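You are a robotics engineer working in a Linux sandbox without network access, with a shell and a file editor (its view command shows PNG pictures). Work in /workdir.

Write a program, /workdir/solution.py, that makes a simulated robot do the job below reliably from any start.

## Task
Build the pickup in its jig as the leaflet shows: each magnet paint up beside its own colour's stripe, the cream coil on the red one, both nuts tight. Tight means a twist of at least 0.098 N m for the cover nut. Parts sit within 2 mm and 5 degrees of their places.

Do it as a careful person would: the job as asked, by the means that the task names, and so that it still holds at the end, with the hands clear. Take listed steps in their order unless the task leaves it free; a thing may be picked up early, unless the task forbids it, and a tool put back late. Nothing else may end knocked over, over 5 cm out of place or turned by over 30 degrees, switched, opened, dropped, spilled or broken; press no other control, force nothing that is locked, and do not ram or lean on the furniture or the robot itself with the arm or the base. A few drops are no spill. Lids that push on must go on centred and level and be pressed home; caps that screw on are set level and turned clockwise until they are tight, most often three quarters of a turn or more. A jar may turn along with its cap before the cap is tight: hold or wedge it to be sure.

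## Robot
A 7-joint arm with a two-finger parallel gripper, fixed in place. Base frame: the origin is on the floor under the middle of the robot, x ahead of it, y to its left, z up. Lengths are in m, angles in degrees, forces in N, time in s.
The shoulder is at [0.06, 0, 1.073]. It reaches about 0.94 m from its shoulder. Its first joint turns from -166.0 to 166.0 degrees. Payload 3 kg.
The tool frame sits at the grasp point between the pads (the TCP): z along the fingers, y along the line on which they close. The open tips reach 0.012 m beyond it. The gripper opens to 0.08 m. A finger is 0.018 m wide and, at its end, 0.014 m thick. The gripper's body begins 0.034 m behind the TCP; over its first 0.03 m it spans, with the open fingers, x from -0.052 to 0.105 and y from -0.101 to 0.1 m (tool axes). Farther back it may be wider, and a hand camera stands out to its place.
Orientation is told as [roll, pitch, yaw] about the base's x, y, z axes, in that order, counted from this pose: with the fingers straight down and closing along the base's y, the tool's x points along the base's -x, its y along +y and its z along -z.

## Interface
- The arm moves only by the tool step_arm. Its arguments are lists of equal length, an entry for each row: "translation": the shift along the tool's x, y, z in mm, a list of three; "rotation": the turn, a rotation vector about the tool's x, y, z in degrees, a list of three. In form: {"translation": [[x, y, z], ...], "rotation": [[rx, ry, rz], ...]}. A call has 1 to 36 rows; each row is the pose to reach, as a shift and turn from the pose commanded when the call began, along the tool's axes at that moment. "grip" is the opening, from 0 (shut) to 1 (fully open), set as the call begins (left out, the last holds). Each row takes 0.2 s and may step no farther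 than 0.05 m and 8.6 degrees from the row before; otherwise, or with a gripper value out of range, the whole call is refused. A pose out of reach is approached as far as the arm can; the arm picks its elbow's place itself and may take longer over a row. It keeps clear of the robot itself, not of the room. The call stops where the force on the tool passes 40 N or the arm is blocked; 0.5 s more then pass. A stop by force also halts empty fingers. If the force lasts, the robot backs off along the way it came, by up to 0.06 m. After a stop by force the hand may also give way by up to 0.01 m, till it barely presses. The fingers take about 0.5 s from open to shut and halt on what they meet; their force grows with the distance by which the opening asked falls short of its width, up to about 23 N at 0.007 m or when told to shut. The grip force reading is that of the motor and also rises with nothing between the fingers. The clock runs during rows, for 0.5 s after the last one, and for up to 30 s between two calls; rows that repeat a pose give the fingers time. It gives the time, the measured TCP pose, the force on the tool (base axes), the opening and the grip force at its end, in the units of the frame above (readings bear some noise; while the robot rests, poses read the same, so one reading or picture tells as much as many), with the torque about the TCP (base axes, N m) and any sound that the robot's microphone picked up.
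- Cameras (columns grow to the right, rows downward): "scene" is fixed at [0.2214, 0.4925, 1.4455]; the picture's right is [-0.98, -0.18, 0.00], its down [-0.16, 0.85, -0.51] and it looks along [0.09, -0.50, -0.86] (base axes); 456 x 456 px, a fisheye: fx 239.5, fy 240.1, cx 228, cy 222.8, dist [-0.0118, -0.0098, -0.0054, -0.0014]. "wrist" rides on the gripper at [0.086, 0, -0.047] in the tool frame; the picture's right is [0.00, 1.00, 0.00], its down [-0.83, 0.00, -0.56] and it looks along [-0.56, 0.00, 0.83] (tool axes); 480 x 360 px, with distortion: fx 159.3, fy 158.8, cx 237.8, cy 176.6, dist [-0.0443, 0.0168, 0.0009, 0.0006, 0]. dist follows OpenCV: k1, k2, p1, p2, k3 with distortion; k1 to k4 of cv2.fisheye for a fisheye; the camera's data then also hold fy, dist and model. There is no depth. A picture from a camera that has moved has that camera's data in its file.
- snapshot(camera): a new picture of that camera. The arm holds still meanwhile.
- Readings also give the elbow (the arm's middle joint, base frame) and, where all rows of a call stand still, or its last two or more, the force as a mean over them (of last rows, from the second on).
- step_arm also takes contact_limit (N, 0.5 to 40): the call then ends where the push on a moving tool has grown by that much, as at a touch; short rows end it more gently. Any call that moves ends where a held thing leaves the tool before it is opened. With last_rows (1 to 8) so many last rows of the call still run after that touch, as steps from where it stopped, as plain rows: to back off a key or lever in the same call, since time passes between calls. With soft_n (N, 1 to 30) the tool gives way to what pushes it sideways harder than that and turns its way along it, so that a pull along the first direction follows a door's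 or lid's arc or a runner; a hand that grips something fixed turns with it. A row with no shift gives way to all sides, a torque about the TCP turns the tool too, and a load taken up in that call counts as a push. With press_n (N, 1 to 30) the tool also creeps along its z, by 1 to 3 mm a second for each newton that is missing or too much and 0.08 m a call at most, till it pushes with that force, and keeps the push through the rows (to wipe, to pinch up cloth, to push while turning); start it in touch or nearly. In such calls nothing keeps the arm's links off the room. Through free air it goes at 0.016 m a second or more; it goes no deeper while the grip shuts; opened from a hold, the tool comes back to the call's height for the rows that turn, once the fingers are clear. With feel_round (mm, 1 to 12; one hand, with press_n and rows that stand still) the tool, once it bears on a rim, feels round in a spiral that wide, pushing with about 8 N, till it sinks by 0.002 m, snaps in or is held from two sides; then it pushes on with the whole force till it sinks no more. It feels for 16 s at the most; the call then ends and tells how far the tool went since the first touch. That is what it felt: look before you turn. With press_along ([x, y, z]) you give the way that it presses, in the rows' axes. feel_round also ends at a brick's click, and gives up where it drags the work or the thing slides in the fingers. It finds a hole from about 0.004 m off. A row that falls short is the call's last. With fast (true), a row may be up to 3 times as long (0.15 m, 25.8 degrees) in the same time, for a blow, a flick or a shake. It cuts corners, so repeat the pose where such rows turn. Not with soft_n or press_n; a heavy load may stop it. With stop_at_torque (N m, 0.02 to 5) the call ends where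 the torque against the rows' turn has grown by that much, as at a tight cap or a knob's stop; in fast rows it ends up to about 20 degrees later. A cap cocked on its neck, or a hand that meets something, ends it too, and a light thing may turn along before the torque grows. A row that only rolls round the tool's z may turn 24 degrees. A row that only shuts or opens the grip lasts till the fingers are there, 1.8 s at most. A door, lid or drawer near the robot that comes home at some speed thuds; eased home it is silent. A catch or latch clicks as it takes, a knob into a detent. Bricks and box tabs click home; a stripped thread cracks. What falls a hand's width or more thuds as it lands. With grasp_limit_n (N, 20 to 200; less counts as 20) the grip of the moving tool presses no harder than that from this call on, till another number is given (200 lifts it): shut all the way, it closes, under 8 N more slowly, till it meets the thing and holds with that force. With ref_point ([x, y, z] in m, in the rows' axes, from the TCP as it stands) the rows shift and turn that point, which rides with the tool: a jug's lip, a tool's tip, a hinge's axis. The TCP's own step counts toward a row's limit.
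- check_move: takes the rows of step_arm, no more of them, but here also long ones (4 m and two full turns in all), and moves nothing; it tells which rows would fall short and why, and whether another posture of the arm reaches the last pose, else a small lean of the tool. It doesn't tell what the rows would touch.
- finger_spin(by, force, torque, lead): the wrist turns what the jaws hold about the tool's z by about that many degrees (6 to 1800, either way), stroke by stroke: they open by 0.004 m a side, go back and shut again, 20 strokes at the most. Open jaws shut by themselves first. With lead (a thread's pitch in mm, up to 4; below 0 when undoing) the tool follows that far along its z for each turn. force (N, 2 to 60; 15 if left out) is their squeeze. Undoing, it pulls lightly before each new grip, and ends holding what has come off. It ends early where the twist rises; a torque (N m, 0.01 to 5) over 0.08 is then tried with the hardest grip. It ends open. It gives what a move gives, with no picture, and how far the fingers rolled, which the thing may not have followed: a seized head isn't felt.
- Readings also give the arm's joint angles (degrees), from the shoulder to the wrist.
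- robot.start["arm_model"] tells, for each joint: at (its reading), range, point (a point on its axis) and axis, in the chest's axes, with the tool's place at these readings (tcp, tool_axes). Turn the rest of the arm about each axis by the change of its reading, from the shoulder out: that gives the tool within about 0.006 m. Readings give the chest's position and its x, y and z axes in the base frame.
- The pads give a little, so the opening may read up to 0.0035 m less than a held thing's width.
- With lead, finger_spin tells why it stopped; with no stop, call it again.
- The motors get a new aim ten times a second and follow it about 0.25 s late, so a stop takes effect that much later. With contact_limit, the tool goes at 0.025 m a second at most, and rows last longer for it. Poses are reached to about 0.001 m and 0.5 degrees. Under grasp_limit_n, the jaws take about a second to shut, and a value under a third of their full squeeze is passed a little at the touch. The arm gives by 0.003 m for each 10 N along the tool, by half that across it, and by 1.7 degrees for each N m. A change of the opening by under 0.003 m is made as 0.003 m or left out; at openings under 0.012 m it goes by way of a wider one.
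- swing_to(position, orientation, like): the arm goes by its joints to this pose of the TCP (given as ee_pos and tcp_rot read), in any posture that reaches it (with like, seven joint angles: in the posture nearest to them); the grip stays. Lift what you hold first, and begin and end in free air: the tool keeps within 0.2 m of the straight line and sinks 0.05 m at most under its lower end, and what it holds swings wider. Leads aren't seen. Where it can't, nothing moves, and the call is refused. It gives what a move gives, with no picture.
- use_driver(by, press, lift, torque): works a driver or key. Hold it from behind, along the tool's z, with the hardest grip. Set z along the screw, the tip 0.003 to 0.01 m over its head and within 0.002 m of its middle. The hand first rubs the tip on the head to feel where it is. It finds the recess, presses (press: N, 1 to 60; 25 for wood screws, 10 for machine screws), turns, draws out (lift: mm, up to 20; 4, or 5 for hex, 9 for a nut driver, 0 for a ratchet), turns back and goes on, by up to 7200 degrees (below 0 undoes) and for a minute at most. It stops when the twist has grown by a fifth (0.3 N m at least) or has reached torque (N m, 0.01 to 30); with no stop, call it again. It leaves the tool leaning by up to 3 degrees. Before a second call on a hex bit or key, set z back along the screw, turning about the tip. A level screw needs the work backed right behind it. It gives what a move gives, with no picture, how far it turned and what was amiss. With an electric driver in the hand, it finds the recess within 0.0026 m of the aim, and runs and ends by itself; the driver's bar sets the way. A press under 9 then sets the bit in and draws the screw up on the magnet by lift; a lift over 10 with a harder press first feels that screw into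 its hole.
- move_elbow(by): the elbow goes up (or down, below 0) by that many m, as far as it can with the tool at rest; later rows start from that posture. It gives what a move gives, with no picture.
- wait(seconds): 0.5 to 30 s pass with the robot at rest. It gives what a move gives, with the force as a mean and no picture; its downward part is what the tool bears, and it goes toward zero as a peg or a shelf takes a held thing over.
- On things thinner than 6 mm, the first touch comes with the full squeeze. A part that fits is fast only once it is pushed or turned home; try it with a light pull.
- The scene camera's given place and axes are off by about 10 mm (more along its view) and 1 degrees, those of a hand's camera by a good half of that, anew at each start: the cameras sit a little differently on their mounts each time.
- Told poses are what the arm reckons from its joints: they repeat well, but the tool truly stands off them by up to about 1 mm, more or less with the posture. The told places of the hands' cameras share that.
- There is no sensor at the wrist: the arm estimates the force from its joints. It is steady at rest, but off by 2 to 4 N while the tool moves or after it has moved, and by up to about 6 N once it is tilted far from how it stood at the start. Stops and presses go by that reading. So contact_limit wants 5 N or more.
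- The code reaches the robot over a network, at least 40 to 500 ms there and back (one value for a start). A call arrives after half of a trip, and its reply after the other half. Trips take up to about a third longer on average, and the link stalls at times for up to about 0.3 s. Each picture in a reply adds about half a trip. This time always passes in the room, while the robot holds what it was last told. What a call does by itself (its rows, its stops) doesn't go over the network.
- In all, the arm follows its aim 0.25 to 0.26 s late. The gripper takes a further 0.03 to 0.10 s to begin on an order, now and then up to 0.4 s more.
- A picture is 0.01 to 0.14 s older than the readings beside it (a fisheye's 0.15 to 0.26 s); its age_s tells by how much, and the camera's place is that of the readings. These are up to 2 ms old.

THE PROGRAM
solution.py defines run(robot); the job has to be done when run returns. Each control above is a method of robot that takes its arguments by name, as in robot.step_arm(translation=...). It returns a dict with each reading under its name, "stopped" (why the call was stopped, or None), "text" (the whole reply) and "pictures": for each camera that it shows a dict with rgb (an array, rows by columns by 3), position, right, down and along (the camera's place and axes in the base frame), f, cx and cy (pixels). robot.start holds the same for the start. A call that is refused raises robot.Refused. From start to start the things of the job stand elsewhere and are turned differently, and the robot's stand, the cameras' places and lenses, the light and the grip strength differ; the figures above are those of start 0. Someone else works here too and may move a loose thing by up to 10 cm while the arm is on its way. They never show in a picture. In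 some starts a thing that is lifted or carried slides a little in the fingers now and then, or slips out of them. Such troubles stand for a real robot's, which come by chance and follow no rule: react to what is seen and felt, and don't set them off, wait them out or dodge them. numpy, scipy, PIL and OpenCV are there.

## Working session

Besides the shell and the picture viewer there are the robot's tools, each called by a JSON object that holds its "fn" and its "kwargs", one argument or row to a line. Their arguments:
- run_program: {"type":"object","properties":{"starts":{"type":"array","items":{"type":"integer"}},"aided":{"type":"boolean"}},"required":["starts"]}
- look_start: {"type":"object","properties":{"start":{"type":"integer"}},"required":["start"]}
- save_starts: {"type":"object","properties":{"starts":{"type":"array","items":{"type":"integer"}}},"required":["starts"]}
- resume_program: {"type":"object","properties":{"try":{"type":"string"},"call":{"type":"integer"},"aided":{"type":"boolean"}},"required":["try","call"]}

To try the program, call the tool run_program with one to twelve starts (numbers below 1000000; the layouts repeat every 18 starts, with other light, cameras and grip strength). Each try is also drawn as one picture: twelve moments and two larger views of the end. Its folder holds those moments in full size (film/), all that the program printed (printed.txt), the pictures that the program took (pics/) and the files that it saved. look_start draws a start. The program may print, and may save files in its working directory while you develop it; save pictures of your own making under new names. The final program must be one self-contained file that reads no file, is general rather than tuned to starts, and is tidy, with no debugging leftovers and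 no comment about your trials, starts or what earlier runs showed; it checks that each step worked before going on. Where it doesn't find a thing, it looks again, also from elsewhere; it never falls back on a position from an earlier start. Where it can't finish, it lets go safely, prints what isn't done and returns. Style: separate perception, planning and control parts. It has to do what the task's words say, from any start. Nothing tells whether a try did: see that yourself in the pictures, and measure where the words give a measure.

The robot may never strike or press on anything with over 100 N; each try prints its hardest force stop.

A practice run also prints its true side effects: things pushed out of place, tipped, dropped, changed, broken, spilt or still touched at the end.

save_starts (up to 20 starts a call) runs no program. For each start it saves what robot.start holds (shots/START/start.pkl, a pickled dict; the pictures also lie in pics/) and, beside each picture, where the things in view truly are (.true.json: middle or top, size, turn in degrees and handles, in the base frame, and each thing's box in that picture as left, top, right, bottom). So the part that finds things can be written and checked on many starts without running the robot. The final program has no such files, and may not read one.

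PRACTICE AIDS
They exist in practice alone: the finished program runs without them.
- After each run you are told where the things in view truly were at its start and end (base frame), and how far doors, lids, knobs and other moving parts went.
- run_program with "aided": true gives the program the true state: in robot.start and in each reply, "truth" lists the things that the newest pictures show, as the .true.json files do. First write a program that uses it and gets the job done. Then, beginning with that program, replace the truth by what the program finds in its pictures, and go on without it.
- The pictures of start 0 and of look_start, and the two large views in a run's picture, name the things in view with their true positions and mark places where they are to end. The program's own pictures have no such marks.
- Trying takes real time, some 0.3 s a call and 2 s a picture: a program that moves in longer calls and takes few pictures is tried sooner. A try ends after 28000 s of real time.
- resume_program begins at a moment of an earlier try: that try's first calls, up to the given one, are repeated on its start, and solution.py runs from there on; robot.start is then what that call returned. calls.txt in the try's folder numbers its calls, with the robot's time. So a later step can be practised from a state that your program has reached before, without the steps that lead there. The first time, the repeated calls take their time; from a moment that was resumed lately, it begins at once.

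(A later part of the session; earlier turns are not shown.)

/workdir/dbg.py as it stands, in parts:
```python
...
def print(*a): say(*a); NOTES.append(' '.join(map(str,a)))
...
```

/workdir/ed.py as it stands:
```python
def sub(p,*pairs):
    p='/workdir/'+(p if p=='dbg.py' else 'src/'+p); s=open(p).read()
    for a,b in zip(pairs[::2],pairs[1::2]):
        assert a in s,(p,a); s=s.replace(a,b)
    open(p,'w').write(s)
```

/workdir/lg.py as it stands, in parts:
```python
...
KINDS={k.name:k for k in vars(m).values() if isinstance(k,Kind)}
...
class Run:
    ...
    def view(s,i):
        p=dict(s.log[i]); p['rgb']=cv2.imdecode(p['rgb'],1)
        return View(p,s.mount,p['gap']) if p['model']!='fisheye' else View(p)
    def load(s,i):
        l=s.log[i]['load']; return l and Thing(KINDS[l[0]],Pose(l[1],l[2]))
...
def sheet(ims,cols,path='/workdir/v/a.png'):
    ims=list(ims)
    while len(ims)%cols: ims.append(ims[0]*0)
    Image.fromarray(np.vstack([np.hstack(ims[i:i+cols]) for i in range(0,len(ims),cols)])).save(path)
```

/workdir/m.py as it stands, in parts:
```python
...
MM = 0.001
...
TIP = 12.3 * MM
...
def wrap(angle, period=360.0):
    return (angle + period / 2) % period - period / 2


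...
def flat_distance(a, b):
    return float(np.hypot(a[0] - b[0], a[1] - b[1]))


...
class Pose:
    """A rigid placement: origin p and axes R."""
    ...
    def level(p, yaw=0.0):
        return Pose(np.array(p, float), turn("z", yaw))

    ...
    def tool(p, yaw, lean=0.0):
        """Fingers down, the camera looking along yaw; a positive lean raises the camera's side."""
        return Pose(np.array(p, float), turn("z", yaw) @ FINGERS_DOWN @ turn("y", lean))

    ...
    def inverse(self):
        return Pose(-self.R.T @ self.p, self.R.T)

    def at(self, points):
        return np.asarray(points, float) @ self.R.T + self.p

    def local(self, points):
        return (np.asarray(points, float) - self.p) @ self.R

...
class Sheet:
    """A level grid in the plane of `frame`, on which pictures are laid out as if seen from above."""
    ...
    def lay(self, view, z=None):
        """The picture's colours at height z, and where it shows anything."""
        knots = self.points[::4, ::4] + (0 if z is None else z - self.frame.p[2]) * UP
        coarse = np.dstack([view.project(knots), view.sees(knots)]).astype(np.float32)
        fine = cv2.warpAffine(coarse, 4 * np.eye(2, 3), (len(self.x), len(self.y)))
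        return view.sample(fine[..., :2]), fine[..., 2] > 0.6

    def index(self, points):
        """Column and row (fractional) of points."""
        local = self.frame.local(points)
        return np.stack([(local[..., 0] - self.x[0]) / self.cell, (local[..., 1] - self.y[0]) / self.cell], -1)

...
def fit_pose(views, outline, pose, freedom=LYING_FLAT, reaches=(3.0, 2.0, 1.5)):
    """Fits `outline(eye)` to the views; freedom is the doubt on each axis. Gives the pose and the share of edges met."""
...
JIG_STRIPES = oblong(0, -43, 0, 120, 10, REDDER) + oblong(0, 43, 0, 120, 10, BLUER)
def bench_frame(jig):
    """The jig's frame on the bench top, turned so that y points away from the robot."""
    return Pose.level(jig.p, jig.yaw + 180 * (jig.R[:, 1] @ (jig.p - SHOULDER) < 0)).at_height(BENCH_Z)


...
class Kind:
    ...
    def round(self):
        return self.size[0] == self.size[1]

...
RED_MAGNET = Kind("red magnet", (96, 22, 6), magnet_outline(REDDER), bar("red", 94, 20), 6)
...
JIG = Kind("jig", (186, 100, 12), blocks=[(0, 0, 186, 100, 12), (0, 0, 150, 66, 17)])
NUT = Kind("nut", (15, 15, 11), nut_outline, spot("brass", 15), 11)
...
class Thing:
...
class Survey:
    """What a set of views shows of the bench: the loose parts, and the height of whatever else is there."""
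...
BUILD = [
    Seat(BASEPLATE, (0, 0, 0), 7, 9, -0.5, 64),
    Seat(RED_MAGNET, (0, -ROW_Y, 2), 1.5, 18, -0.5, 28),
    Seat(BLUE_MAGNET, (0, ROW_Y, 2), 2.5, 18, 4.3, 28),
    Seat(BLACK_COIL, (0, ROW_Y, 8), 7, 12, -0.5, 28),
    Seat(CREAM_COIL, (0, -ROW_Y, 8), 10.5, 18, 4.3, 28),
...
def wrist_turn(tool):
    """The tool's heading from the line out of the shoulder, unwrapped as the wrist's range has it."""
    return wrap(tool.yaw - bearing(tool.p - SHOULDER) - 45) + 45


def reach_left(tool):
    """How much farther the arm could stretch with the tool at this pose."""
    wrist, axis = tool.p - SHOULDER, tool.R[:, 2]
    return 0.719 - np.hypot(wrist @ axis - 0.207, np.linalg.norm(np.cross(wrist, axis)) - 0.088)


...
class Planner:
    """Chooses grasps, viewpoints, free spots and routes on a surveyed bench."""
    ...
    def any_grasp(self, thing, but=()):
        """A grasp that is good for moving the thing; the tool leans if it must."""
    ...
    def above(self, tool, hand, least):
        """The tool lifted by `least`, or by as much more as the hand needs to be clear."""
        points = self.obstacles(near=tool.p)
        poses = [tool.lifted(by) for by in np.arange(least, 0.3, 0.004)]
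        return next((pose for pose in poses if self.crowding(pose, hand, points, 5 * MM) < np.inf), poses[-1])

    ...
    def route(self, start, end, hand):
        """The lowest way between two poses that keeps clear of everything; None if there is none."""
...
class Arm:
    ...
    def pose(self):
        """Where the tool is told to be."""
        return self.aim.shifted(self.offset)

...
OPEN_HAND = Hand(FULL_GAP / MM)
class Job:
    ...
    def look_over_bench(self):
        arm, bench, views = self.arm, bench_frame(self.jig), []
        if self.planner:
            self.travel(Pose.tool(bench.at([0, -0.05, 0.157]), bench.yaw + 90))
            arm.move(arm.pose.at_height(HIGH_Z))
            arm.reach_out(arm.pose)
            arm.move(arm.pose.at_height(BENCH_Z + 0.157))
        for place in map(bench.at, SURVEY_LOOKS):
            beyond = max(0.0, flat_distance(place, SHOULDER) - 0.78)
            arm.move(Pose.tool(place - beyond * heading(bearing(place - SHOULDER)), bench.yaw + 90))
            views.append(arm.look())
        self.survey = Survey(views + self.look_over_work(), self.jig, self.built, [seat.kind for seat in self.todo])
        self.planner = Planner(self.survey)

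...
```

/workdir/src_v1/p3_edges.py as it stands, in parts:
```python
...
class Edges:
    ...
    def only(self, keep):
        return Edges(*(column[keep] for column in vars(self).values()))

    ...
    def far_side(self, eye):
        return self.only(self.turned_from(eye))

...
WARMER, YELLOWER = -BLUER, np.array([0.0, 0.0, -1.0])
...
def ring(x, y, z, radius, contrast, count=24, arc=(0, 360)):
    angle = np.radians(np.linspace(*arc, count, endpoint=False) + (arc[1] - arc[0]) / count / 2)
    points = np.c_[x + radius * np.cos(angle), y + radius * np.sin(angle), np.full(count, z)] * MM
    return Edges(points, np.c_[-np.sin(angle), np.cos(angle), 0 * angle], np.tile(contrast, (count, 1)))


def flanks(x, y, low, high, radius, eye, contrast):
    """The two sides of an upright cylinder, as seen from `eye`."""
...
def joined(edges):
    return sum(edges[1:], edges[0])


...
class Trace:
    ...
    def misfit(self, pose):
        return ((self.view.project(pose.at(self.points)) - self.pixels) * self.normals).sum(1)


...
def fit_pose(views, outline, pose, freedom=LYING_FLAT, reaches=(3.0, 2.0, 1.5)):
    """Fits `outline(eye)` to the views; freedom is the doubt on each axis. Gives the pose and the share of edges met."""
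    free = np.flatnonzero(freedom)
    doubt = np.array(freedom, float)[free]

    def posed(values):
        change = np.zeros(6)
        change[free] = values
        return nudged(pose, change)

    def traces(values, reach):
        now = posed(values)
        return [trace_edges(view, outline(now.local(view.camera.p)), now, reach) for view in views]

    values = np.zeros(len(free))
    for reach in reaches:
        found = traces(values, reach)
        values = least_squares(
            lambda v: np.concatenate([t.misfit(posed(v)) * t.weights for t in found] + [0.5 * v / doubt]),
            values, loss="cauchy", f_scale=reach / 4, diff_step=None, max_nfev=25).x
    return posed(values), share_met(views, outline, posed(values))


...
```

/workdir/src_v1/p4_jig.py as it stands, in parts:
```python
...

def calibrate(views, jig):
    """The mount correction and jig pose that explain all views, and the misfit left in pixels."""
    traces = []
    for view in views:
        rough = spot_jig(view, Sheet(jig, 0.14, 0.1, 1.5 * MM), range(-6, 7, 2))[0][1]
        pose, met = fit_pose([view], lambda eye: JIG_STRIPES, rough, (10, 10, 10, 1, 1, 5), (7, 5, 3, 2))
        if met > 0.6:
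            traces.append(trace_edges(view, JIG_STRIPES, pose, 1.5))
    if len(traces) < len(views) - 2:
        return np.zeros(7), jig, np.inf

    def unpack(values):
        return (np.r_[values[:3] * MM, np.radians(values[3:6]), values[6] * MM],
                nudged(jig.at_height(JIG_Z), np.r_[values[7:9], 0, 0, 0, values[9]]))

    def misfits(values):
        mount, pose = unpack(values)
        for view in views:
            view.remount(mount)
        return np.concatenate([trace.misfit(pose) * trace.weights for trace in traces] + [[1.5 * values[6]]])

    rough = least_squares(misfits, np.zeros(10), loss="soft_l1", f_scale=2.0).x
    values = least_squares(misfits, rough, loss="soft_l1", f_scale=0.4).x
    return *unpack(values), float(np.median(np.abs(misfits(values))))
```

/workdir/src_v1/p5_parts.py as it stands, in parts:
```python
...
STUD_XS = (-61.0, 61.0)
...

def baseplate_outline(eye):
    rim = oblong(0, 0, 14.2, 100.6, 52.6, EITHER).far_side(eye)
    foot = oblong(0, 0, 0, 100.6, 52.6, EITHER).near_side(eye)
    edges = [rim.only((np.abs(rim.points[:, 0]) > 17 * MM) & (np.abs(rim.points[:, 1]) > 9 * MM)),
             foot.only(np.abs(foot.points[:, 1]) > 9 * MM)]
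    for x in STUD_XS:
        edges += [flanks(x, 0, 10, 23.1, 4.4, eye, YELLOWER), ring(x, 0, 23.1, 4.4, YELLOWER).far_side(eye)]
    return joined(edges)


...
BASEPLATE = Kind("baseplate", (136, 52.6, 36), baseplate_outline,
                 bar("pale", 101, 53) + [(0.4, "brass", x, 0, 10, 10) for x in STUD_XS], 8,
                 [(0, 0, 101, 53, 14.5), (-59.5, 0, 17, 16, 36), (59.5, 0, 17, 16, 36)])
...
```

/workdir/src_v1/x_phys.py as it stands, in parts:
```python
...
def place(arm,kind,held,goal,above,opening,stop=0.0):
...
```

View /workdir/v/a.png

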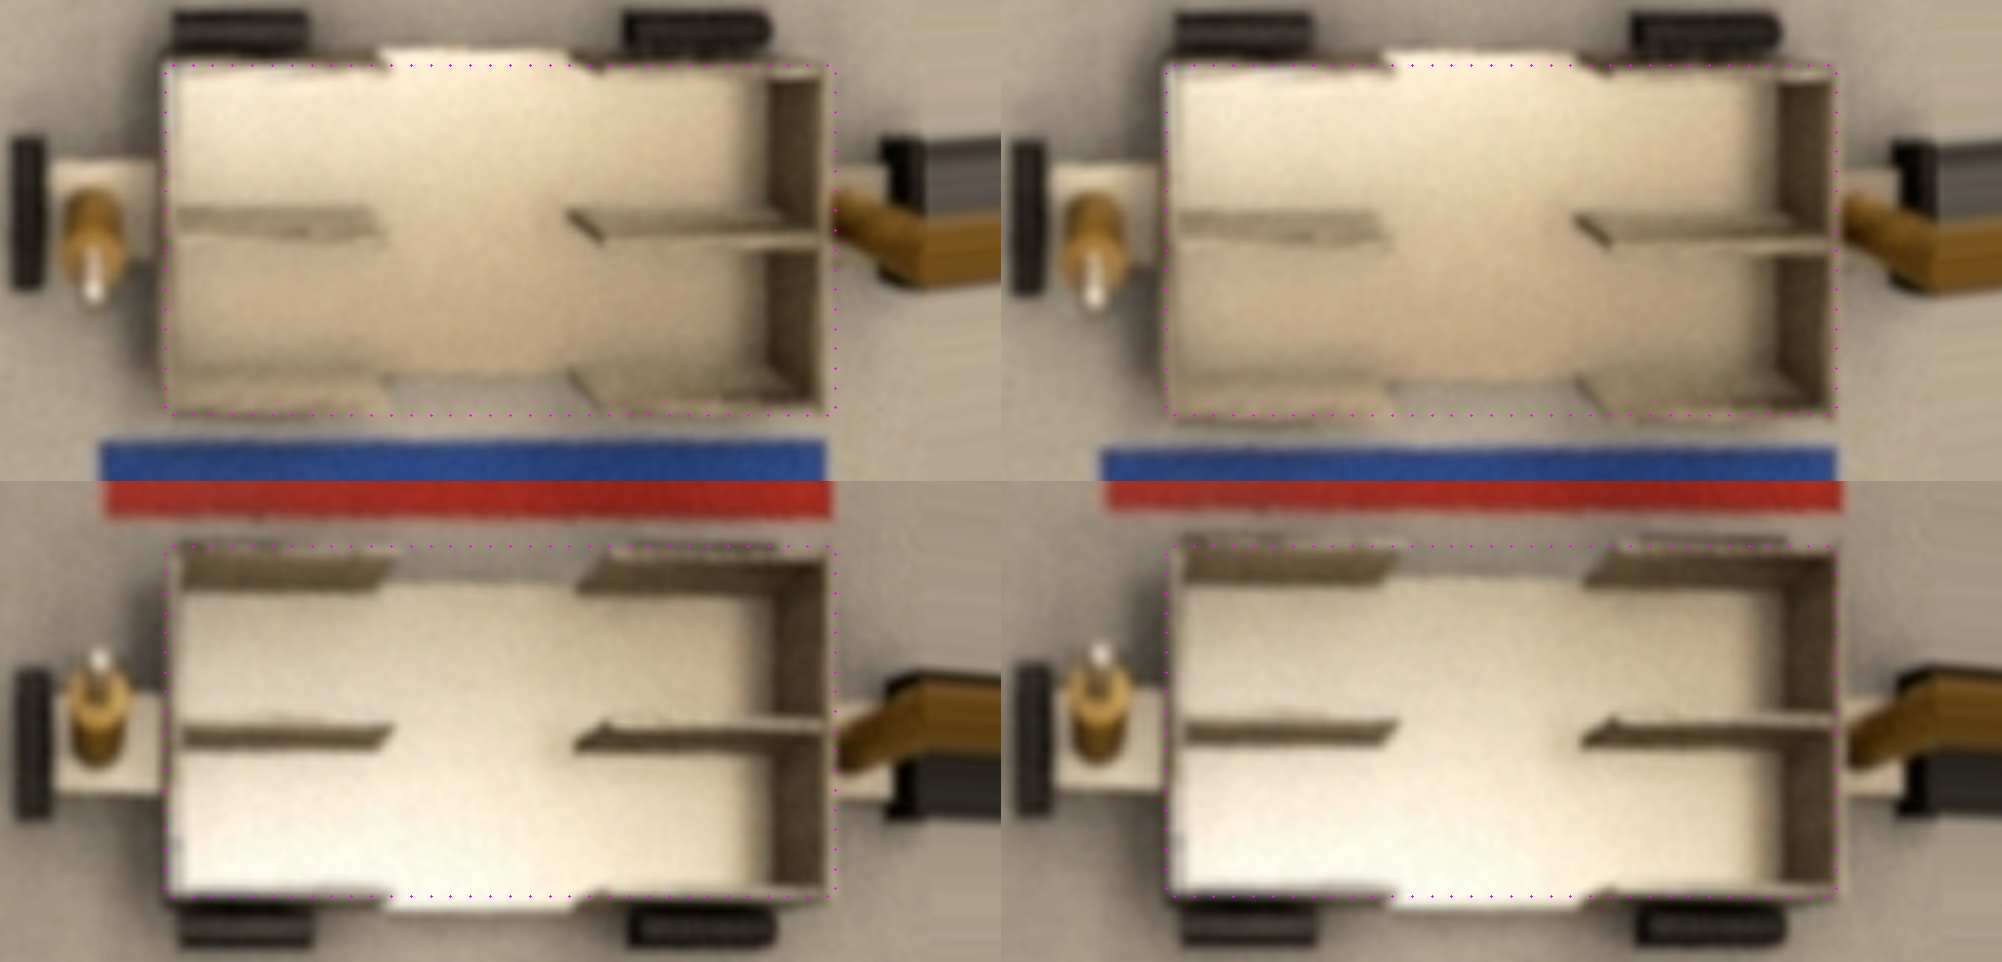

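```bash
cd /workdir && cat > t35.py <<'EOF'
from lg import *
for n,s in ((19,8),(20,1),(25,2),(25,6),(25,9),(25,4)):
    r=Run(n,s); print('---',n,s)
    last=None
    for i,p in enumerate(r.log):
        if p['tag'] in('insert','insert/settle') and p['load']:
            v=r.view(i)
            if last==(p['step'],p['call']-2): continue
            last=(p['step'],p['call'])
            if p['step'] in(6,7,8,10,11,12,13): continue
            out=[]
            for fr in ((1,1,0,0,0,0.3),(1,1,1,0.3,0.3,0.3)):
                q,met=fit_pose([v],lambda eye:JIG_STRIPES,r.jig,fr,(5,3,2))
                t=v.tool.p
                out.append(f'{((q.local(t)-r.jig.local(t))*1000).round(2)} {wrap(q.yaw-r.jig.yaw):.2f} {met:.2f}')
            print(p['step'],p['load'][0][:6],'yaw %.0f'%wrap(v.tool.yaw-r.jig.yaw),' | '.join(out))
EOF
python t35.py
```

```text
--- 19 8
0 basepl yaw 180 [-0.26 -0.15  0.  ] -0.05 0.80 | [-0.47 -0.21  0.23] 0.01 0.90
1 red ma yaw -180 [-0.5  -0.19  0.  ] -0.01 1.00 | [-0.59 -0.09  0.18] -0.02 1.00
1 red ma yaw -180 [-0.46 -0.29  0.  ] -0.02 1.00 | [-0.51 -0.18  0.27] -0.04 1.00
1 red ma yaw -180 [-0.36 -0.45 -0.  ] -0.01 1.00 | [-0.41 -0.27  0.29] -0.03 1.00
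2 blue m yaw -180 [-0.27 -0.34  0.  ] 0.02 0.96 | [-0.26 -0.21  0.41] 0.02 1.00
2 blue m yaw -180 [-0.46 -0.23  0.  ] 0.04 1.00 | [-0.56 -0.24  0.15] -0.01 1.00
2 blue m yaw -180 [-0.44 -0.43  0.  ] -0.00 0.99 | [-0.46 -0.44  0.33] -0.01 1.00
3 black  yaw 180 [-0.4  -0.36  0.  ] -0.01 0.98 | [-0.43 -0.27  0.47] 0.00 1.00
3 black  yaw 180 [-0.48 -0.37  0.  ] 0.00 0.97 | [-0.49 -0.24  0.45] 0.01 1.00
4 cream  yaw -180 [-0.4  -0.37  0.  ] -0.05 0.92 | [-0.44 -0.21  0.39] -0.09 0.93
4 cream  yaw -180 [-0.43 -0.53  0.  ] -0.06 0.94 | [-0.52 -0.44  0.28] -0.08 0.95
5 pole p yaw -180 [ 0.21 -0.43  0.  ] 0.00 0.91 | [-0.16 -0.35  0.45] -0.02 0.94
5 pole p yaw -180 [ 0.   -0.32  0.  ] 0.04 0.90 | [-0.29 -0.34  0.4 ] -0.01 0.91
5 pole p yaw -180 [-0.   -0.34  0.  ] -0.00 0.89 | [-0.34 -0.31  0.43] -0.05 0.91
9 pole p yaw -180 [-0.1 -0.6  0. ] 0.04 0.92 | [-0.03 -0.58  0.35] 0.01 0.92
9 pole p yaw -180 [-0.34 -0.4   0.  ] -0.00 0.90 | [-0.47 -0.42  0.23] -0.03 0.90
14 pole p yaw -180 [-0.21 -0.55  0.  ] -0.11 1.00 | [-0.36 -0.67  0.06] -0.05 1.00
15 cover yaw -180 [-0.34  0.01  0.  ] 0.08 0.61 | [-0.19 -0.4   0.76] 0.12 0.64
15 cover yaw -180 [-0.36  0.06  0.  ] 0.06 0.56 | [-0.41 -0.4   0.53] 0.11 0.62
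15 cover yaw -180 [-0.37  0.01  0.  ] 0.12 0.52 | [-0.09 -0.13  0.84] 0.08 0.59
16 nut yaw 90 [-0.02  0.01  0.  ] 0.02 0.62 | [2.84 0.06 5.24] -1.02 0.66
16 nut yaw 90 [-0.07  0.04  0.  ] 0.01 0.69 | [1.25 0.69 2.44] -0.47 0.66
16 nut yaw 90 [0.07 0.17 0.  ] -0.00 0.62 | [2.29 0.9  3.71] -0.81 0.75
--- 20 1
0 basepl yaw 180 [-0.05  0.05  0.  ] 0.04 0.85 | [-0.11  0.08 -0.43] 0.03 0.89
1 red ma yaw -180 [ 0.02 -0.22  0.  ] -0.05 1.00 | [-0.07 -0.11 -0.1 ] -0.03 1.00
2 blue m yaw -180 [-0.07 -0.    0.  ] 0.10 1.00 | [-0.26 -0.22 -0.33] 0.02 1.00
3 black  yaw -180 [-0.11  0.01  0.  ] 0.19 1.00 | [-0.25 -0.14 -0.16] 0.15 1.00
4 cream  yaw -179 [-0.18 -0.13 -0.  ] -0.05 0.96 | [-0.41  0.31 -0.31] -0.01 0.97
5 pole p yaw 180 [-0.06  0.19  0.  ] 0.04 0.98 | [-0.17 -0.07 -0.34] 0.03 0.97
9 pole p yaw 180 [-0.14  0.1   0.  ] 0.05 0.99 | [-0.32  0.14 -0.46] 0.04 0.99
14 pole p yaw 180 [-0.22 -0.01  0.  ] -0.08 1.00 | [-0.44 -0.04 -0.12] -0.02 1.00
15 cover yaw -179 [-0.43  0.08  0.  ] 0.04 0.57 | [-0.46  0.19 -0.09] 0.02 0.58
16 nut yaw -180 [-0.26  0.18 -0.  ] 0.10 0.63 | [-4.86  7.5  -1.67] 0.10 0.70
16 nut yaw 180 [-0.15  0.02  0.  ] 0.01 0.68 | [-0.56  0.55 -0.23] -0.03 0.69
16 nut yaw 180 [-0.17 -0.16  0.  ] -0.01 0.72 | [-0.57  0.15 -0.23] -0.04 0.72
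16 nut yaw -180 [ 0.15 -0.08 -0.  ] 0.03 0.67 | [-6.83 10.62 -2.87] -0.01 0.73
16 nut yaw 180 [-0.08 -0.04 -0.  ] 0.03 0.71 | [-0.45  0.64 -0.21] -0.05 0.71
--- 25 2
0 basepl yaw -180 [-0.77 -1.05  0.  ] 0.10 0.58 | [-0.85 -0.68 -0.88] 0.06 0.90
1 red ma yaw -180 [-0.23 -0.99  0.  ] -0.10 0.81 | [-0.54 -0.79 -0.58] -0.03 1.00
1 red ma yaw -180 [-0.37 -0.84  0.  ] -0.02 0.80 | [-0.65 -0.62 -0.57] 0.02 1.00
2 blue m yaw -180 [-0.32 -0.01  0.  ] 0.07 0.65 | [-0.69 -0.53 -0.77] 0.05 1.00
3 black  yaw 0 [0.46 0.1  0.  ] -0.07 0.77 | [ 0.79 -0.07 -0.71] -0.02 1.00
4 cream  yaw -180 [-0.49 -0.57 -0.  ] 0.02 0.77 | [-0.32 -0.15  0.1 ] -0.04 0.76
5 pole p yaw -180 [-0.57 -0.79  0.  ] 0.04 0.85 | [-0.46 -1.4  -0.23] -0.01 0.97
9 pole p yaw 180 [-0.45 -0.72 -0.  ] -0.03 0.74 | [-0.67 -0.79 -0.78] -0.03 0.92
14 pole p yaw -180 [-0.14 -0.36  0.  ] 0.07 0.88 | [-0.47 -0.5  -0.55] 0.10 0.93
15 cover yaw -179 [-0.37 -0.14  0.  ] 0.03 0.37 | [-0.7  -0.49 -0.84] 0.12 0.50
16 nut yaw -180 [-0.08 -0.65 -0.  ] 0.01 0.54 | [-0.6  -1.02 -0.57] -0.01 0.68
--- 25 6
0 basepl yaw -180 [-0.33  0.15 -0.  ] 0.03 0.87 | [-0.46  0.22 -0.58] 0.02 0.87
1 red ma yaw -179 [-0.15  0.07  0.  ] -0.15 1.00 | [-0.33  0.24 -0.24] -0.07 1.00
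1 red ma yaw -179 [-0.38  0.05  0.  ] -0.10 1.00 | [-0.54  0.22 -0.16] -0.03 1.00
2 blue m yaw -179 [0.14 0.37 0.  ] 0.17 0.90 | [-0.2   0.04 -0.59] -0.01 1.00
2 blue m yaw -179 [-0.04  0.59  0.  ] 0.19 0.92 | [-0.38  0.24 -0.58] -0.00 1.00
3 black  yaw -179 [0.07 0.37 0.  ] 0.11 0.96 | [-0.22  0.08 -0.42] -0.01 1.00
3 black  yaw -180 [-0.08  0.19  0.  ] 0.14 0.96 | [-0.38 -0.03 -0.47] -0.00 1.00
4 cream  yaw 1 [ 0.17 -0.04 -0.  ] 0.05 0.96 | [ 0.43 -0.24 -0.3 ] 0.01 0.97
5 pole p yaw 179 [-0.01  0.03  0.  ] 0.04 1.00 | [-0.34 -0.17 -0.4 ] 0.01 1.00
9 pole p yaw 179 [-0.    0.02  0.  ] 0.05 1.00 | [-0.38 -0.05 -0.59] -0.01 1.00
14 pole p yaw 179 [0.23 0.26 0.  ] 0.02 0.85 | [-0.08  0.45 -0.29] -0.00 0.85
15 cover yaw -179 [-0.18  0.01 -0.  ] -0.04 0.41 | [-0.23 -0.03 -0.07] -0.03 0.42
16 nut yaw 180 [0.26 0.12 0.  ] 0.08 0.72 | [-0.73  0.05 -0.67] 0.05 0.73
17 nut yaw 180 [0.25 0.29 0.  ] 0.00 0.89 | [-0.28  0.17 -0.55] -0.04 0.91
--- 25 9
0 basepl yaw -180 [-0.06  0.41 -0.  ] 0.01 1.00 | [-0.12  0.53 -0.05] 0.01 0.99
1 red ma yaw -179 [-0.18 -0.17 -0.  ] -0.08 1.00 | [-0.34  0.18 -0.29] -0.04 1.00
2 blue m yaw -178 [-0.29  0.17  0.  ] 0.07 1.00 | [-0.46  0.13 -0.43] -0.01 1.00
3 black  yaw -179 [0.05 0.15 0.  ] 0.11 1.00 | [-0.16  0.2  -0.52] 0.04 1.00
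3 black  yaw -178 [-0.16  0.24  0.  ] 0.12 1.00 | [-0.35  0.23 -0.45] 0.03 1.00
3 black  yaw -179 [-0.06  0.25  0.  ] 0.11 1.00 | [-0.24  0.24 -0.44] 0.04 1.00
3 black  yaw -178 [-0.25  0.01  0.  ] 0.10 1.00 | [-0.38  0.02 -0.28] 0.05 1.00
--- 25 4
0 basepl yaw 180 [-0.11 -0.37  0.  ] 0.03 1.00 | [-0.22 -0.39 -0.07] 0.03 0.99
1 red ma yaw -179 [ 0.17 -0.28  0.  ] -0.02 1.00 | [ 0.14 -0.25  0.19] -0.03 1.00
1 red ma yaw -179 [-0.05 -0.49  0.  ] 0.02 1.00 | [-0.11 -0.35  0.06] 0.03 1.00
1 red ma yaw -179 [-0.28 -0.47  0.  ] -0.06 1.00 | [-0.39 -0.33 -0.12] -0.02 1.00
```

```bash
cd /workdir && python - <<'EOF'
from ed import sub
sub('p3_edges.py','''        values = least_squares(
            lambda v: np.concatenate([t.misfit(posed(v)) * t.weights for t in found] + [0.5 * v / doubt]),
            values, loss="cauchy", f_scale=reach / 4, diff_step=None, max_nfev=25).x
''','''
        def residuals(values):
            misfits = np.concatenate([trace.misfit(posed(values)) * trace.weights for trace in found])
            tempered = np.sign(misfits) * reach / 4 * np.sqrt(np.log1p((4 * misfits / reach) ** 2))
            return np.r_[tempered, 0.5 * values / doubt]

        values = least_squares(residuals, values, max_nfev=25).x
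''')
sub('p4_jig.py','''def calibrate(views, jig):''','''def anchor(view, jig):
    """Moves the view to where the jig's stripes show that it was taken; gives the shift of its tool."""
    seen, met = fit_pose([view], lambda eye: JIG_STRIPES, jig, (1, 1, 0.7, 0.25, 0.25, 0.25), (5, 3, 2))
    correction = jig @ seen.inverse()
    shift = correction.at(view.tool.p) - view.tool.p
    if met < 0.6 or np.linalg.norm(shift) > 2.5 * MM:
        return np.zeros(3)
    view.camera, view.tool = correction @ view.camera, correction @ view.tool
    return shift


def calibrate(views, jig):''')
sub('p5_parts.py','''def baseplate_outline(eye):''','''def studs_outline(eye):
    return joined([flanks(x, 0, 10, 23.1, 4.4, eye, YELLOWER) + ring(x, 0, 23.1, 4.4, YELLOWER).far_side(eye)
                   for x in STUD_XS])


def baseplate_outline(eye):''','''    edges = [rim.only((np.abs(rim.points[:, 0]) > 17 * MM) & (np.abs(rim.points[:, 1]) > 9 * MM)),
             foot.only(np.abs(foot.points[:, 1]) > 9 * MM)]
    for x in STUD_XS:
        edges += [flanks(x, 0, 10, 23.1, 4.4, eye, YELLOWER), ring(x, 0, 23.1, 4.4, YELLOWER).far_side(eye)]
    return joined(edges)
''','''    return (rim.only((np.abs(rim.points[:, 0]) > 17 * MM) & (np.abs(rim.points[:, 1]) > 9 * MM))
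            + foot.only(np.abs(foot.points[:, 1]) > 9 * MM) + studs_outline(eye))
''')
EOF
sh mk.sh; cat > t36.py <<'EOF'
from lg import *
for n,s in ((25,2),(25,6),(25,9),(25,4),(25,5)):
    r=Run(n,s); print('---',n,s)
    for e in r.seen():
        if e['tag']!='check': continue
        vs=[r.view(i) for i in range(e['i']-3,e['i']+1)]; t0=time.time()
        sh=[np.linalg.norm(anchor(v,r.jig))*1000 for v in vs]
        k=e['kind']; seat=[x for x in BUILD if x.kind is k][0]; place=r.jig@Pose.level(np.array(seat.at)*MM)
        out=studs_outline if k is BASEPLATE else k.outline
        p,met=fit_pose(vs,out,place,(3,3,3,3,3,3),(5,3,2,1.5)); d=place.inverse()@p
        p2,met2=fit_pose(vs,out,place,(3,3,0,0,0,3),(5,3,2,1.5)); d2=place.inverse()@p2
        print(k.name[:8],np.round(sh,1),(d.p*1000).round(2),Rotation.from_matrix(d.R).as_rotvec(degrees=True).round(1),round(met,2),'|',(d2.p*1000).round(2)[:2],round(d2.yaw,2),round(met2,2),'%.1fs'%(time.time()-t0))
    print([ (r.log[i]['step'],*(anchor(r.view(i),r.jig)*1000).round(1).tolist()) for i,p in enumerate(r.log) if p['tag']=='insert' and p['step'] in(0,1,4,15,16,17)])
EOF
python t36.py; grep -n "Setback: the arm" -B3 runs/025_start2/trace.txt | cut -c1-250 | head -12
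```

```text
--- 25 2
baseplat [0.9 1.  1.3 1.1] [-0.    0.09  0.34] [ 0.4 -0.2 -0.3] 0.75 | [-0.07 -0.08] -0.28 0.77 0.3s
red magn [0.8 0.9 1.  1.1] [-0.02 -0.12  0.47] [ 1.   0.5 -0. ] 0.69 | [ 0.11 -0.32] 0.07 0.65 0.3s
blue mag [0.7 0.9 1.3 1. ] [-0.02 -0.45  2.99] [-0.4  4.6  1.8] 0.61 | [-0.31  0.73] 0.01 0.79 0.3s
black co [0.8 0.9 1.2 1.2] [0.62 0.43 0.09] [-2.5 -0.   0.1] 0.88 | [0.63 0.92] 0.15 0.89 0.3s
cream co [0.7 1.  1.1 0.9] [-0.08  0.15  0.85] [-1.8  0.1  0.2] 0.69 | [0.26 0.38] 0.27 0.68 0.4s
cover [0.8 0.9 0.8 1.1] [ 0.2   0.12 -0.16] [-0.2  0.1  0.1] 0.35 | [0.06 0.12] 0.15 0.34 0.4s
[(0, -1.1, 0.1, -0.9), (1, -0.9, -0.2, -0.6), (1, -0.9, 0.0, -0.6), (4, -0.5, 0.0, 0.0), (15, 0.0, 0.0, 0.0), (16, -1.0, -0.2, -0.6)]
--- 25 6
baseplat [0.4 0.7 0.6 1. ] [ 0.23  0.38 -0.29] [ 0.4 -0.2  0.4] 0.78 | [0.19 0.26] 0.34 0.77 0.2s
red magn [0.3 0.6 0.5 0.8] [0.47 0.76 2.64] [-0.7  4.6 -1.3] 0.64 | [ 0.03 -0.17] 0.62 0.67 0.3s
blue mag [0.4 0.8 0.7 1. ] [-0.71  0.44  0.1 ] [-0.3 -0.7 -0.1] 0.69 | [-0.3   0.55] 0.17 0.65 0.3s
black co [0.2 0.7 0.6 0.8] [ 0.07 -0.05  0.05] [-1.2  0.1  0.8] 0.98 | [0.1  0.22] 0.77 0.98 0.2s
cream co [0.3 0.6 0.4 0.6] [ 0.25 -0.22  0.28] [-0.4  0.1  0.3] 0.99 | [ 0.32 -0.12] 0.28 0.98 0.3s
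cover [0.3 0.5 0.2 0.6] [ 0.3   0.13 -0.11] [-0.   0.1  0.8] 0.45 | [0.27 0.14] 0.86 0.44 0.4s
[(0, -0.2, 0.5, -0.6), (1, -0.1, 0.4, -0.2), (1, -0.2, 0.5, -0.2), (4, 0.2, -0.4, -0.3), (15, 0.0, 0.0, 0.0), (16, -0.3, 0.4, -0.6), (17, -0.1, 0.3, -0.6)]
--- 25 9
baseplat [0.5 0.4 1.2 0.6] [ 0.12 -0.09 -0.47] [-0.8  0.2  0.5] 0.77 | [0.19 0.32] 0.62 0.75 0.2s
red magn [0.6 0.3 0.8 0.5] [-1.13  0.7   2.96] [ 0.8  2.8 -0.7] 0.67 | [-0.15 -0.31] 0.41 0.72 0.3s
blue mag [0.7 0.4 0.6 0.2] [-0.56  0.37  0.29] [ 0.4 -0.3  0.4] 0.74 | [-0.38  0.38] 0.48 0.72 0.3s
[(0, 0.3, 0.4, -0.0), (1, -0.2, 0.3, -0.3)]
--- 25 4
baseplat [0.7 0.9 1.1 0.5] [0.49 0.94 1.75] [ 0.2 -1.6  0.6] 0.78 | [0.02 0.16] -0.14 0.77 0.3s
[(0, -0.4, -0.1, -0.1), (1, -0.1, -0.3, 0.2), (1, -0.3, -0.2, 0.1), (1, -0.5, 0.0, -0.1)]
--- 25 5
baseplat [0.5 0.7 0.7 0.7] [-0.14  0.12 -0.15] [ 0.2 -0.1  0.5] 0.83 | [-0.14  0.07] 0.46 0.83 0.2s
[(0, -0.0, 0.5, -0.4)]
319-[765|287]  move_aside nut[248. 189. -12.]b1.92
320-[765|287]   pick nut[248. 189. -12.]b1.92
321-[766|287]       ! step_arm  F [1.1, -0.2, -0.2] gap 0.0794 ['out of reach, approached as far as the arm can: row 6 (row 6: the arm is stretched; short by 0.003 m and 7.0 degrees)']
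322:[766|287] Setback: the arm fell short of its aim
--
329-[819|309]  move_aside nut[248. 189. -12.]b1.92
330-[819|309]   pick nut[248. 189. -12.]b1.92
331-[820|309]       ! step_arm  F [1.3, 0.2, -0.1] gap 0.0794 ['out of reach, approached as far as the arm can: row 5 (row 5: the arm is stretched; short by 0.003 m and 4.0 degrees)']
332:[820|309] Setback: the arm fell short of its aim
--
339-[873|331]  move_aside nut[248. 189. -12.]b1.95
340-[873|331]   pick nut[248. 189. -12.]b1.95
```

```bash
cd /workdir && cat >> lg.py <<'EOF'
def survey_of(r,i,built=()):
    e=[e for e in r.ev if e[0]=='survey' and e[1]<=i+1][-1]
    S=Survey.__new__(Survey); S.sheet=Sheet(bench_frame(r.jig),0.51,0.30,1.5*MM); S.ground,S.front=e[2],e[3]
    S.things=[Thing(KINDS[n],Pose(p,R),b) for n,p,R,b in e[4]]
    S.built=[t for t in S.things if t.kind is not JIG and t.belief==1 and flat_distance(t.pose.p,r.jig.p)<0.07]
    return S
EOF
cat > t37.py <<'EOF'
from lg import *
for s,i,k in((2,309,NUT),(5,72,RED_MAGNET)):
    r=Run(25,s); S=survey_of(r,i); P=Planner(S); t=[t for t in S.loose if t.kind is k][0]
    g=P.any_grasp(t); tool=t.pose@g; over=max(t.top-tool.p[2]+TIP,0)+14*MM
    end=P.above(tool,OPEN_HAND,over); start=Pose(*r.log[i]['aim'])
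    print(r.log[i]['joints'],'grasp reach',reach_left(tool)*1000)
    for q in [start]+P.route(start,end,OPEN_HAND): print('  ',q.p,round(q.yaw),round(q.tilt),round(wrist_turn(q)),'%.1f'%(reach_left(q)*1000))
EOF
python t37.py
```

```text
[6.4, 71.9, 20.4, 46.3, -21.1, 64.5, -157.5] grasp reach 10.88267624633743
   [0.823 0.218 0.796] -180 0 164 9.5
   [0.823 0.218 0.796] -180 0 164 9.5
   [0.823 0.218 0.796] -180 0 164 9.5
   [0.826 0.218 0.795] 173 1 157 4.6
   [0.828 0.218 0.794] 166 2 150 -0.0
   [0.83  0.218 0.793] 159 3 143 -4.2
   [0.832 0.218 0.792] 151 3 136 -7.9
   [0.835 0.218 0.792] 144 4 129 -10.9
   [0.837 0.218 0.791] 137 5 122 -13.2
   [0.839 0.218 0.79 ] 130 6 114 -14.8
   [0.841 0.218 0.789] 123 7 107 -15.6
   [0.843 0.218 0.788] 116 8 100 -15.6
   [0.846 0.218 0.787] 109 9 93 -14.9
   [0.848 0.218 0.786] 101 9 86 -13.4
   [0.85  0.217 0.785] 94 10 79 -11.3
   [0.852 0.217 0.784] 87 11 72 -8.7
   [0.855 0.217 0.784] 80 12 65 -5.6
   [0.857 0.217 0.783] 73 13 58 -2.3
   [0.859 0.217 0.782] 66 14 51 1.1
   [0.861 0.217 0.781] 59 15 43 4.5
   [0.863 0.217 0.78 ] 51 15 36 7.8
   [0.866 0.217 0.779] 44 16 29 10.7
   [0.868 0.217 0.778] 37 17 22 13.1
   [0.87  0.217 0.777] 30 18 15 14.9
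   [0.87  0.217 0.777] 30 18 15 14.9
[29.0, 68.5, 16.0, 50.3, -16.5, 63.1, -166.5] grasp reach 8.92478445707534
   [0.69  0.477 0.805] -151 0 172 13.6
   [0.69  0.477 0.805] -151 0 172 13.6
   [0.69  0.477 0.805] -151 0 172 13.6
   [0.693 0.479 0.804] -158 1 165 7.7
   [0.695 0.48  0.804] -165 2 158 2.4
   [0.698 0.481 0.803] -171 3 152 -2.3
   [0.7   0.482 0.803] -178 4 145 -6.3
   [0.703 0.483 0.802] 175 5 138 -9.5
   [0.705 0.484 0.801] 168 6 131 -11.7
   [0.707 0.486 0.801] 161 8 124 -13.1
   [0.71  0.487 0.8  ] 154 9 118 -13.5
   [0.712 0.488 0.799] 148 10 111 -13.0
   [0.715 0.489 0.799] 141 11 104 -11.7
   [0.717 0.49  0.798] 134 12 97 -9.6
   [0.72  0.491 0.798] 127 13 90 -6.8
   [0.722 0.493 0.797] 120 14 83 -3.5
   [0.724 0.494 0.796] 113 15 77 0.1
   [0.727 0.495 0.796] 106 16 70 4.0
   [0.729 0.496 0.795] 99 17 63 7.9
   [0.732 0.497 0.795] 93 18 56 11.7
   [0.733 0.498 0.794] 89 19 53 13.4
   [0.733 0.498 0.786] 89 19 53 12.2
```

```bash
cd /workdir && python - <<'EOF'
import pickle,glob
s=pickle.load(open(sorted(glob.glob('shots/*/start.pkl'))[0],'rb')); print(s['arm_model']['range'], s['arm_model']['at'])
from lg import *
for n,st in((25,2),(25,6),(25,9),(25,4),(20,1)):
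    r=Run(n,st); a=np.array([[wrist_turn(Pose(*p['aim'])),*p['joints']] for p in r.log[3:]])
    print(st,'min',a.min(0).round(),'max',a.max(0).round())
    print(a[np.argsort(a[:,0])[[0,1,-2,-1]]].round())
EOF
```

```text
[[-164.0, 164.0], [-99.0, 99.0], [-164.0, 164.0], [6.0, 174.0], [-164.0, 164.0], [-33.0, 179.0], [-209.0, 119.0]] [74.26, -18.62, 31.48, 147.15, 12.63, 49.54, 96.08]
2 min [ -98.   -8.   -7.  -34.   41.  -60.    0. -159.] max [164.  64.  74.  34. 163.  35.  85.  75.]
[[ -98.   26.   42.  -34.  110.   35.   39.   75.]
 [ -73.   45.   34.  -16.  119.   19.   30.   60.]
 [ 164.    9.   72.   15.   46.  -16.   65. -159.]
 [ 164.    6.   72.   20.   46.  -21.   64. -158.]]
6 min [ -87.  -20.   -4.  -23.   42.  -65.   -1. -114.] max [126.  76.  72.  54. 156.  22.  86.  87.]
[[ -87.   44.   31.   -1.  120.    1.   28.   86.]
 [ -87.   44.   32.   -1.  120.    1.   28.   87.]
 [ 126.   37.   23.    8.  150.  -23.    8. -109.]
 [ 126.   37.   23.    7.  150.  -23.    8. -109.]]
9 min [-101.   26.   -7.  -20.   38.  -35.    8. -144.] max [153.  94.  77.  32. 147.  21.  87.  88.]
[[-101.   76.   39.  -20.  105.   21.   39.   88.]
 [ -59.   71.   37.  -14.  100.   12.   44.   52.]
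 [ 134.   69.   64.   30.   73.  -35.   52. -118.]
 [ 153.   61.   71.   26.   48.  -27.   65. -144.]]
4 min [-102.   27.   -7.  -21.   39.  -31.    7. -133.] max [142.  91.  74.  26. 139.  21.  87.  89.]
[[-102.   76.   38.  -21.  107.   21.   39.   89.]
 [ -60.   72.   36.  -14.  102.   12.   43.   53.]
 [  84.   65.   71.   16.   52.  -22.   48.  -75.]
 [ 142.   62.   69.   26.   53.  -28.   63. -133.]]
1 min [ -98.  -21.  -23.  -29.   42. -152.   -3. -153.] max [186.  93.  90.  78. 157.  24. 101. 119.]
[[ -98.   78.   28.  -24.  126.   22.   30.   84.]
 [ -85.   68.   55.   16.   84.   14.   48.   68.]
 [ 186.   -9.   83.   71.   85.  -79.   77. -152.]
 [ 186.  -10.   83.   72.   86.  -78.   78. -152.]]
```

```bash
cd /workdir && cat > t38.py <<'EOF'
from lg import *
r=Run(25,6)
idx=[i for i,p in enumerate(r.log) if p['tag'].endswith('look_over_work')]
ims=[]
for i in (idx[1],idx[2],idx[0],idx[3]):
    v=r.view(i); anchor(v,r.jig); sh=Sheet(r.jig,0.1,0.055,0.25*MM); c,_=sh.lay(v,r.jig.p[2]+5*MM); c=np.clip(c*1.2,0,255).astype(np.uint8).copy()
    for x in range(-100,101,10):
        for y in range(-50,51,10): cv2.circle(c,tuple(np.round(sh.index(r.jig.at([x*MM,y*MM,0]))).astype(int)),1,(255,0,255) if x*y else (0,255,0),-1)
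    ims.append(c)
sheet(ims,2)
r=Run(25,2); print(open(r.dir+'/trace.txt').read().split('SLIP')[1][:1500])
EOF
python t38.py
```

```text
 at [-285.  -21.   26.] from [-284.  -21.   14.] dt 1.9 rows 5
[501|194]     ! step_arm stopped in row 5: the held thing left the tool; the commanded pose is  F [0.9, 0.1, -2.3] gap 0.0 []
[501|194] Setback: stopped in row 5: the held thing left the tool; the commanded pose is now the measured one
[501|194] recover
[505|194]  look_round
[517|200] look_over_bench
[564|221] [('cover', 188, 55, -12, 1.94), ('magne', -212, 69, -12, 1.61), ('nut', 248, 188, -12, 1.92), ('nut', 59, 164, -12, 1.89), ('pole ', -285, -20, -12, 2.35), ('pole ', -119, -194, -12, 2.34), ('pole ', -86, 106, -12, 2.24), ('pole ', 93, -21, 0, 1.86)]
[564|221] fetch pole piece(18, 12.8, 8)
[564|221]  visit pole piece[-285.  -20.  -12.]b2.35
[566|222]      seen pole piece 1 shown 0.91 moved [ 0.9 -1. ] 0.0 | true [-0.9 -0.2  0. ]  tilt 0
[566|222]  pick pole piece[-284.  -20.  -12.]b2.35
[568|223]       seen pole piece 2 shown 0.85 moved [ 0.1 -0. ] 0.0 | true [-1.  -0.1  0. ]  tilt 0
[571|224]    lower off [-0.32  0.36  0.54]
[573|225]     gap 8.3 grasp [ 0.   0.  25.3] tilt 0
[574|225] insert pole piece(18, 12.8, 8)
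[576|226]    held pole piece [-1.8  1.4  0.7] tilt 0 vs 0 
[578|227]     held pole piece [-1.6  1.1  0.1] tilt 0 vs 0 
[578|227]  lower off [-0.71  0.04  0.08]
[581|227] check pole piece[19. 14.  8.]b1.00
[583|227]      ! step_arm stopped in row 14: the force on the tool changed by as much as was ask F [0.6, -2.0, 2.1] gap 0.0 []
[584|228]   lower off [-0.31  0.15  3.52]
[586|228]  feel_top 1.02
```

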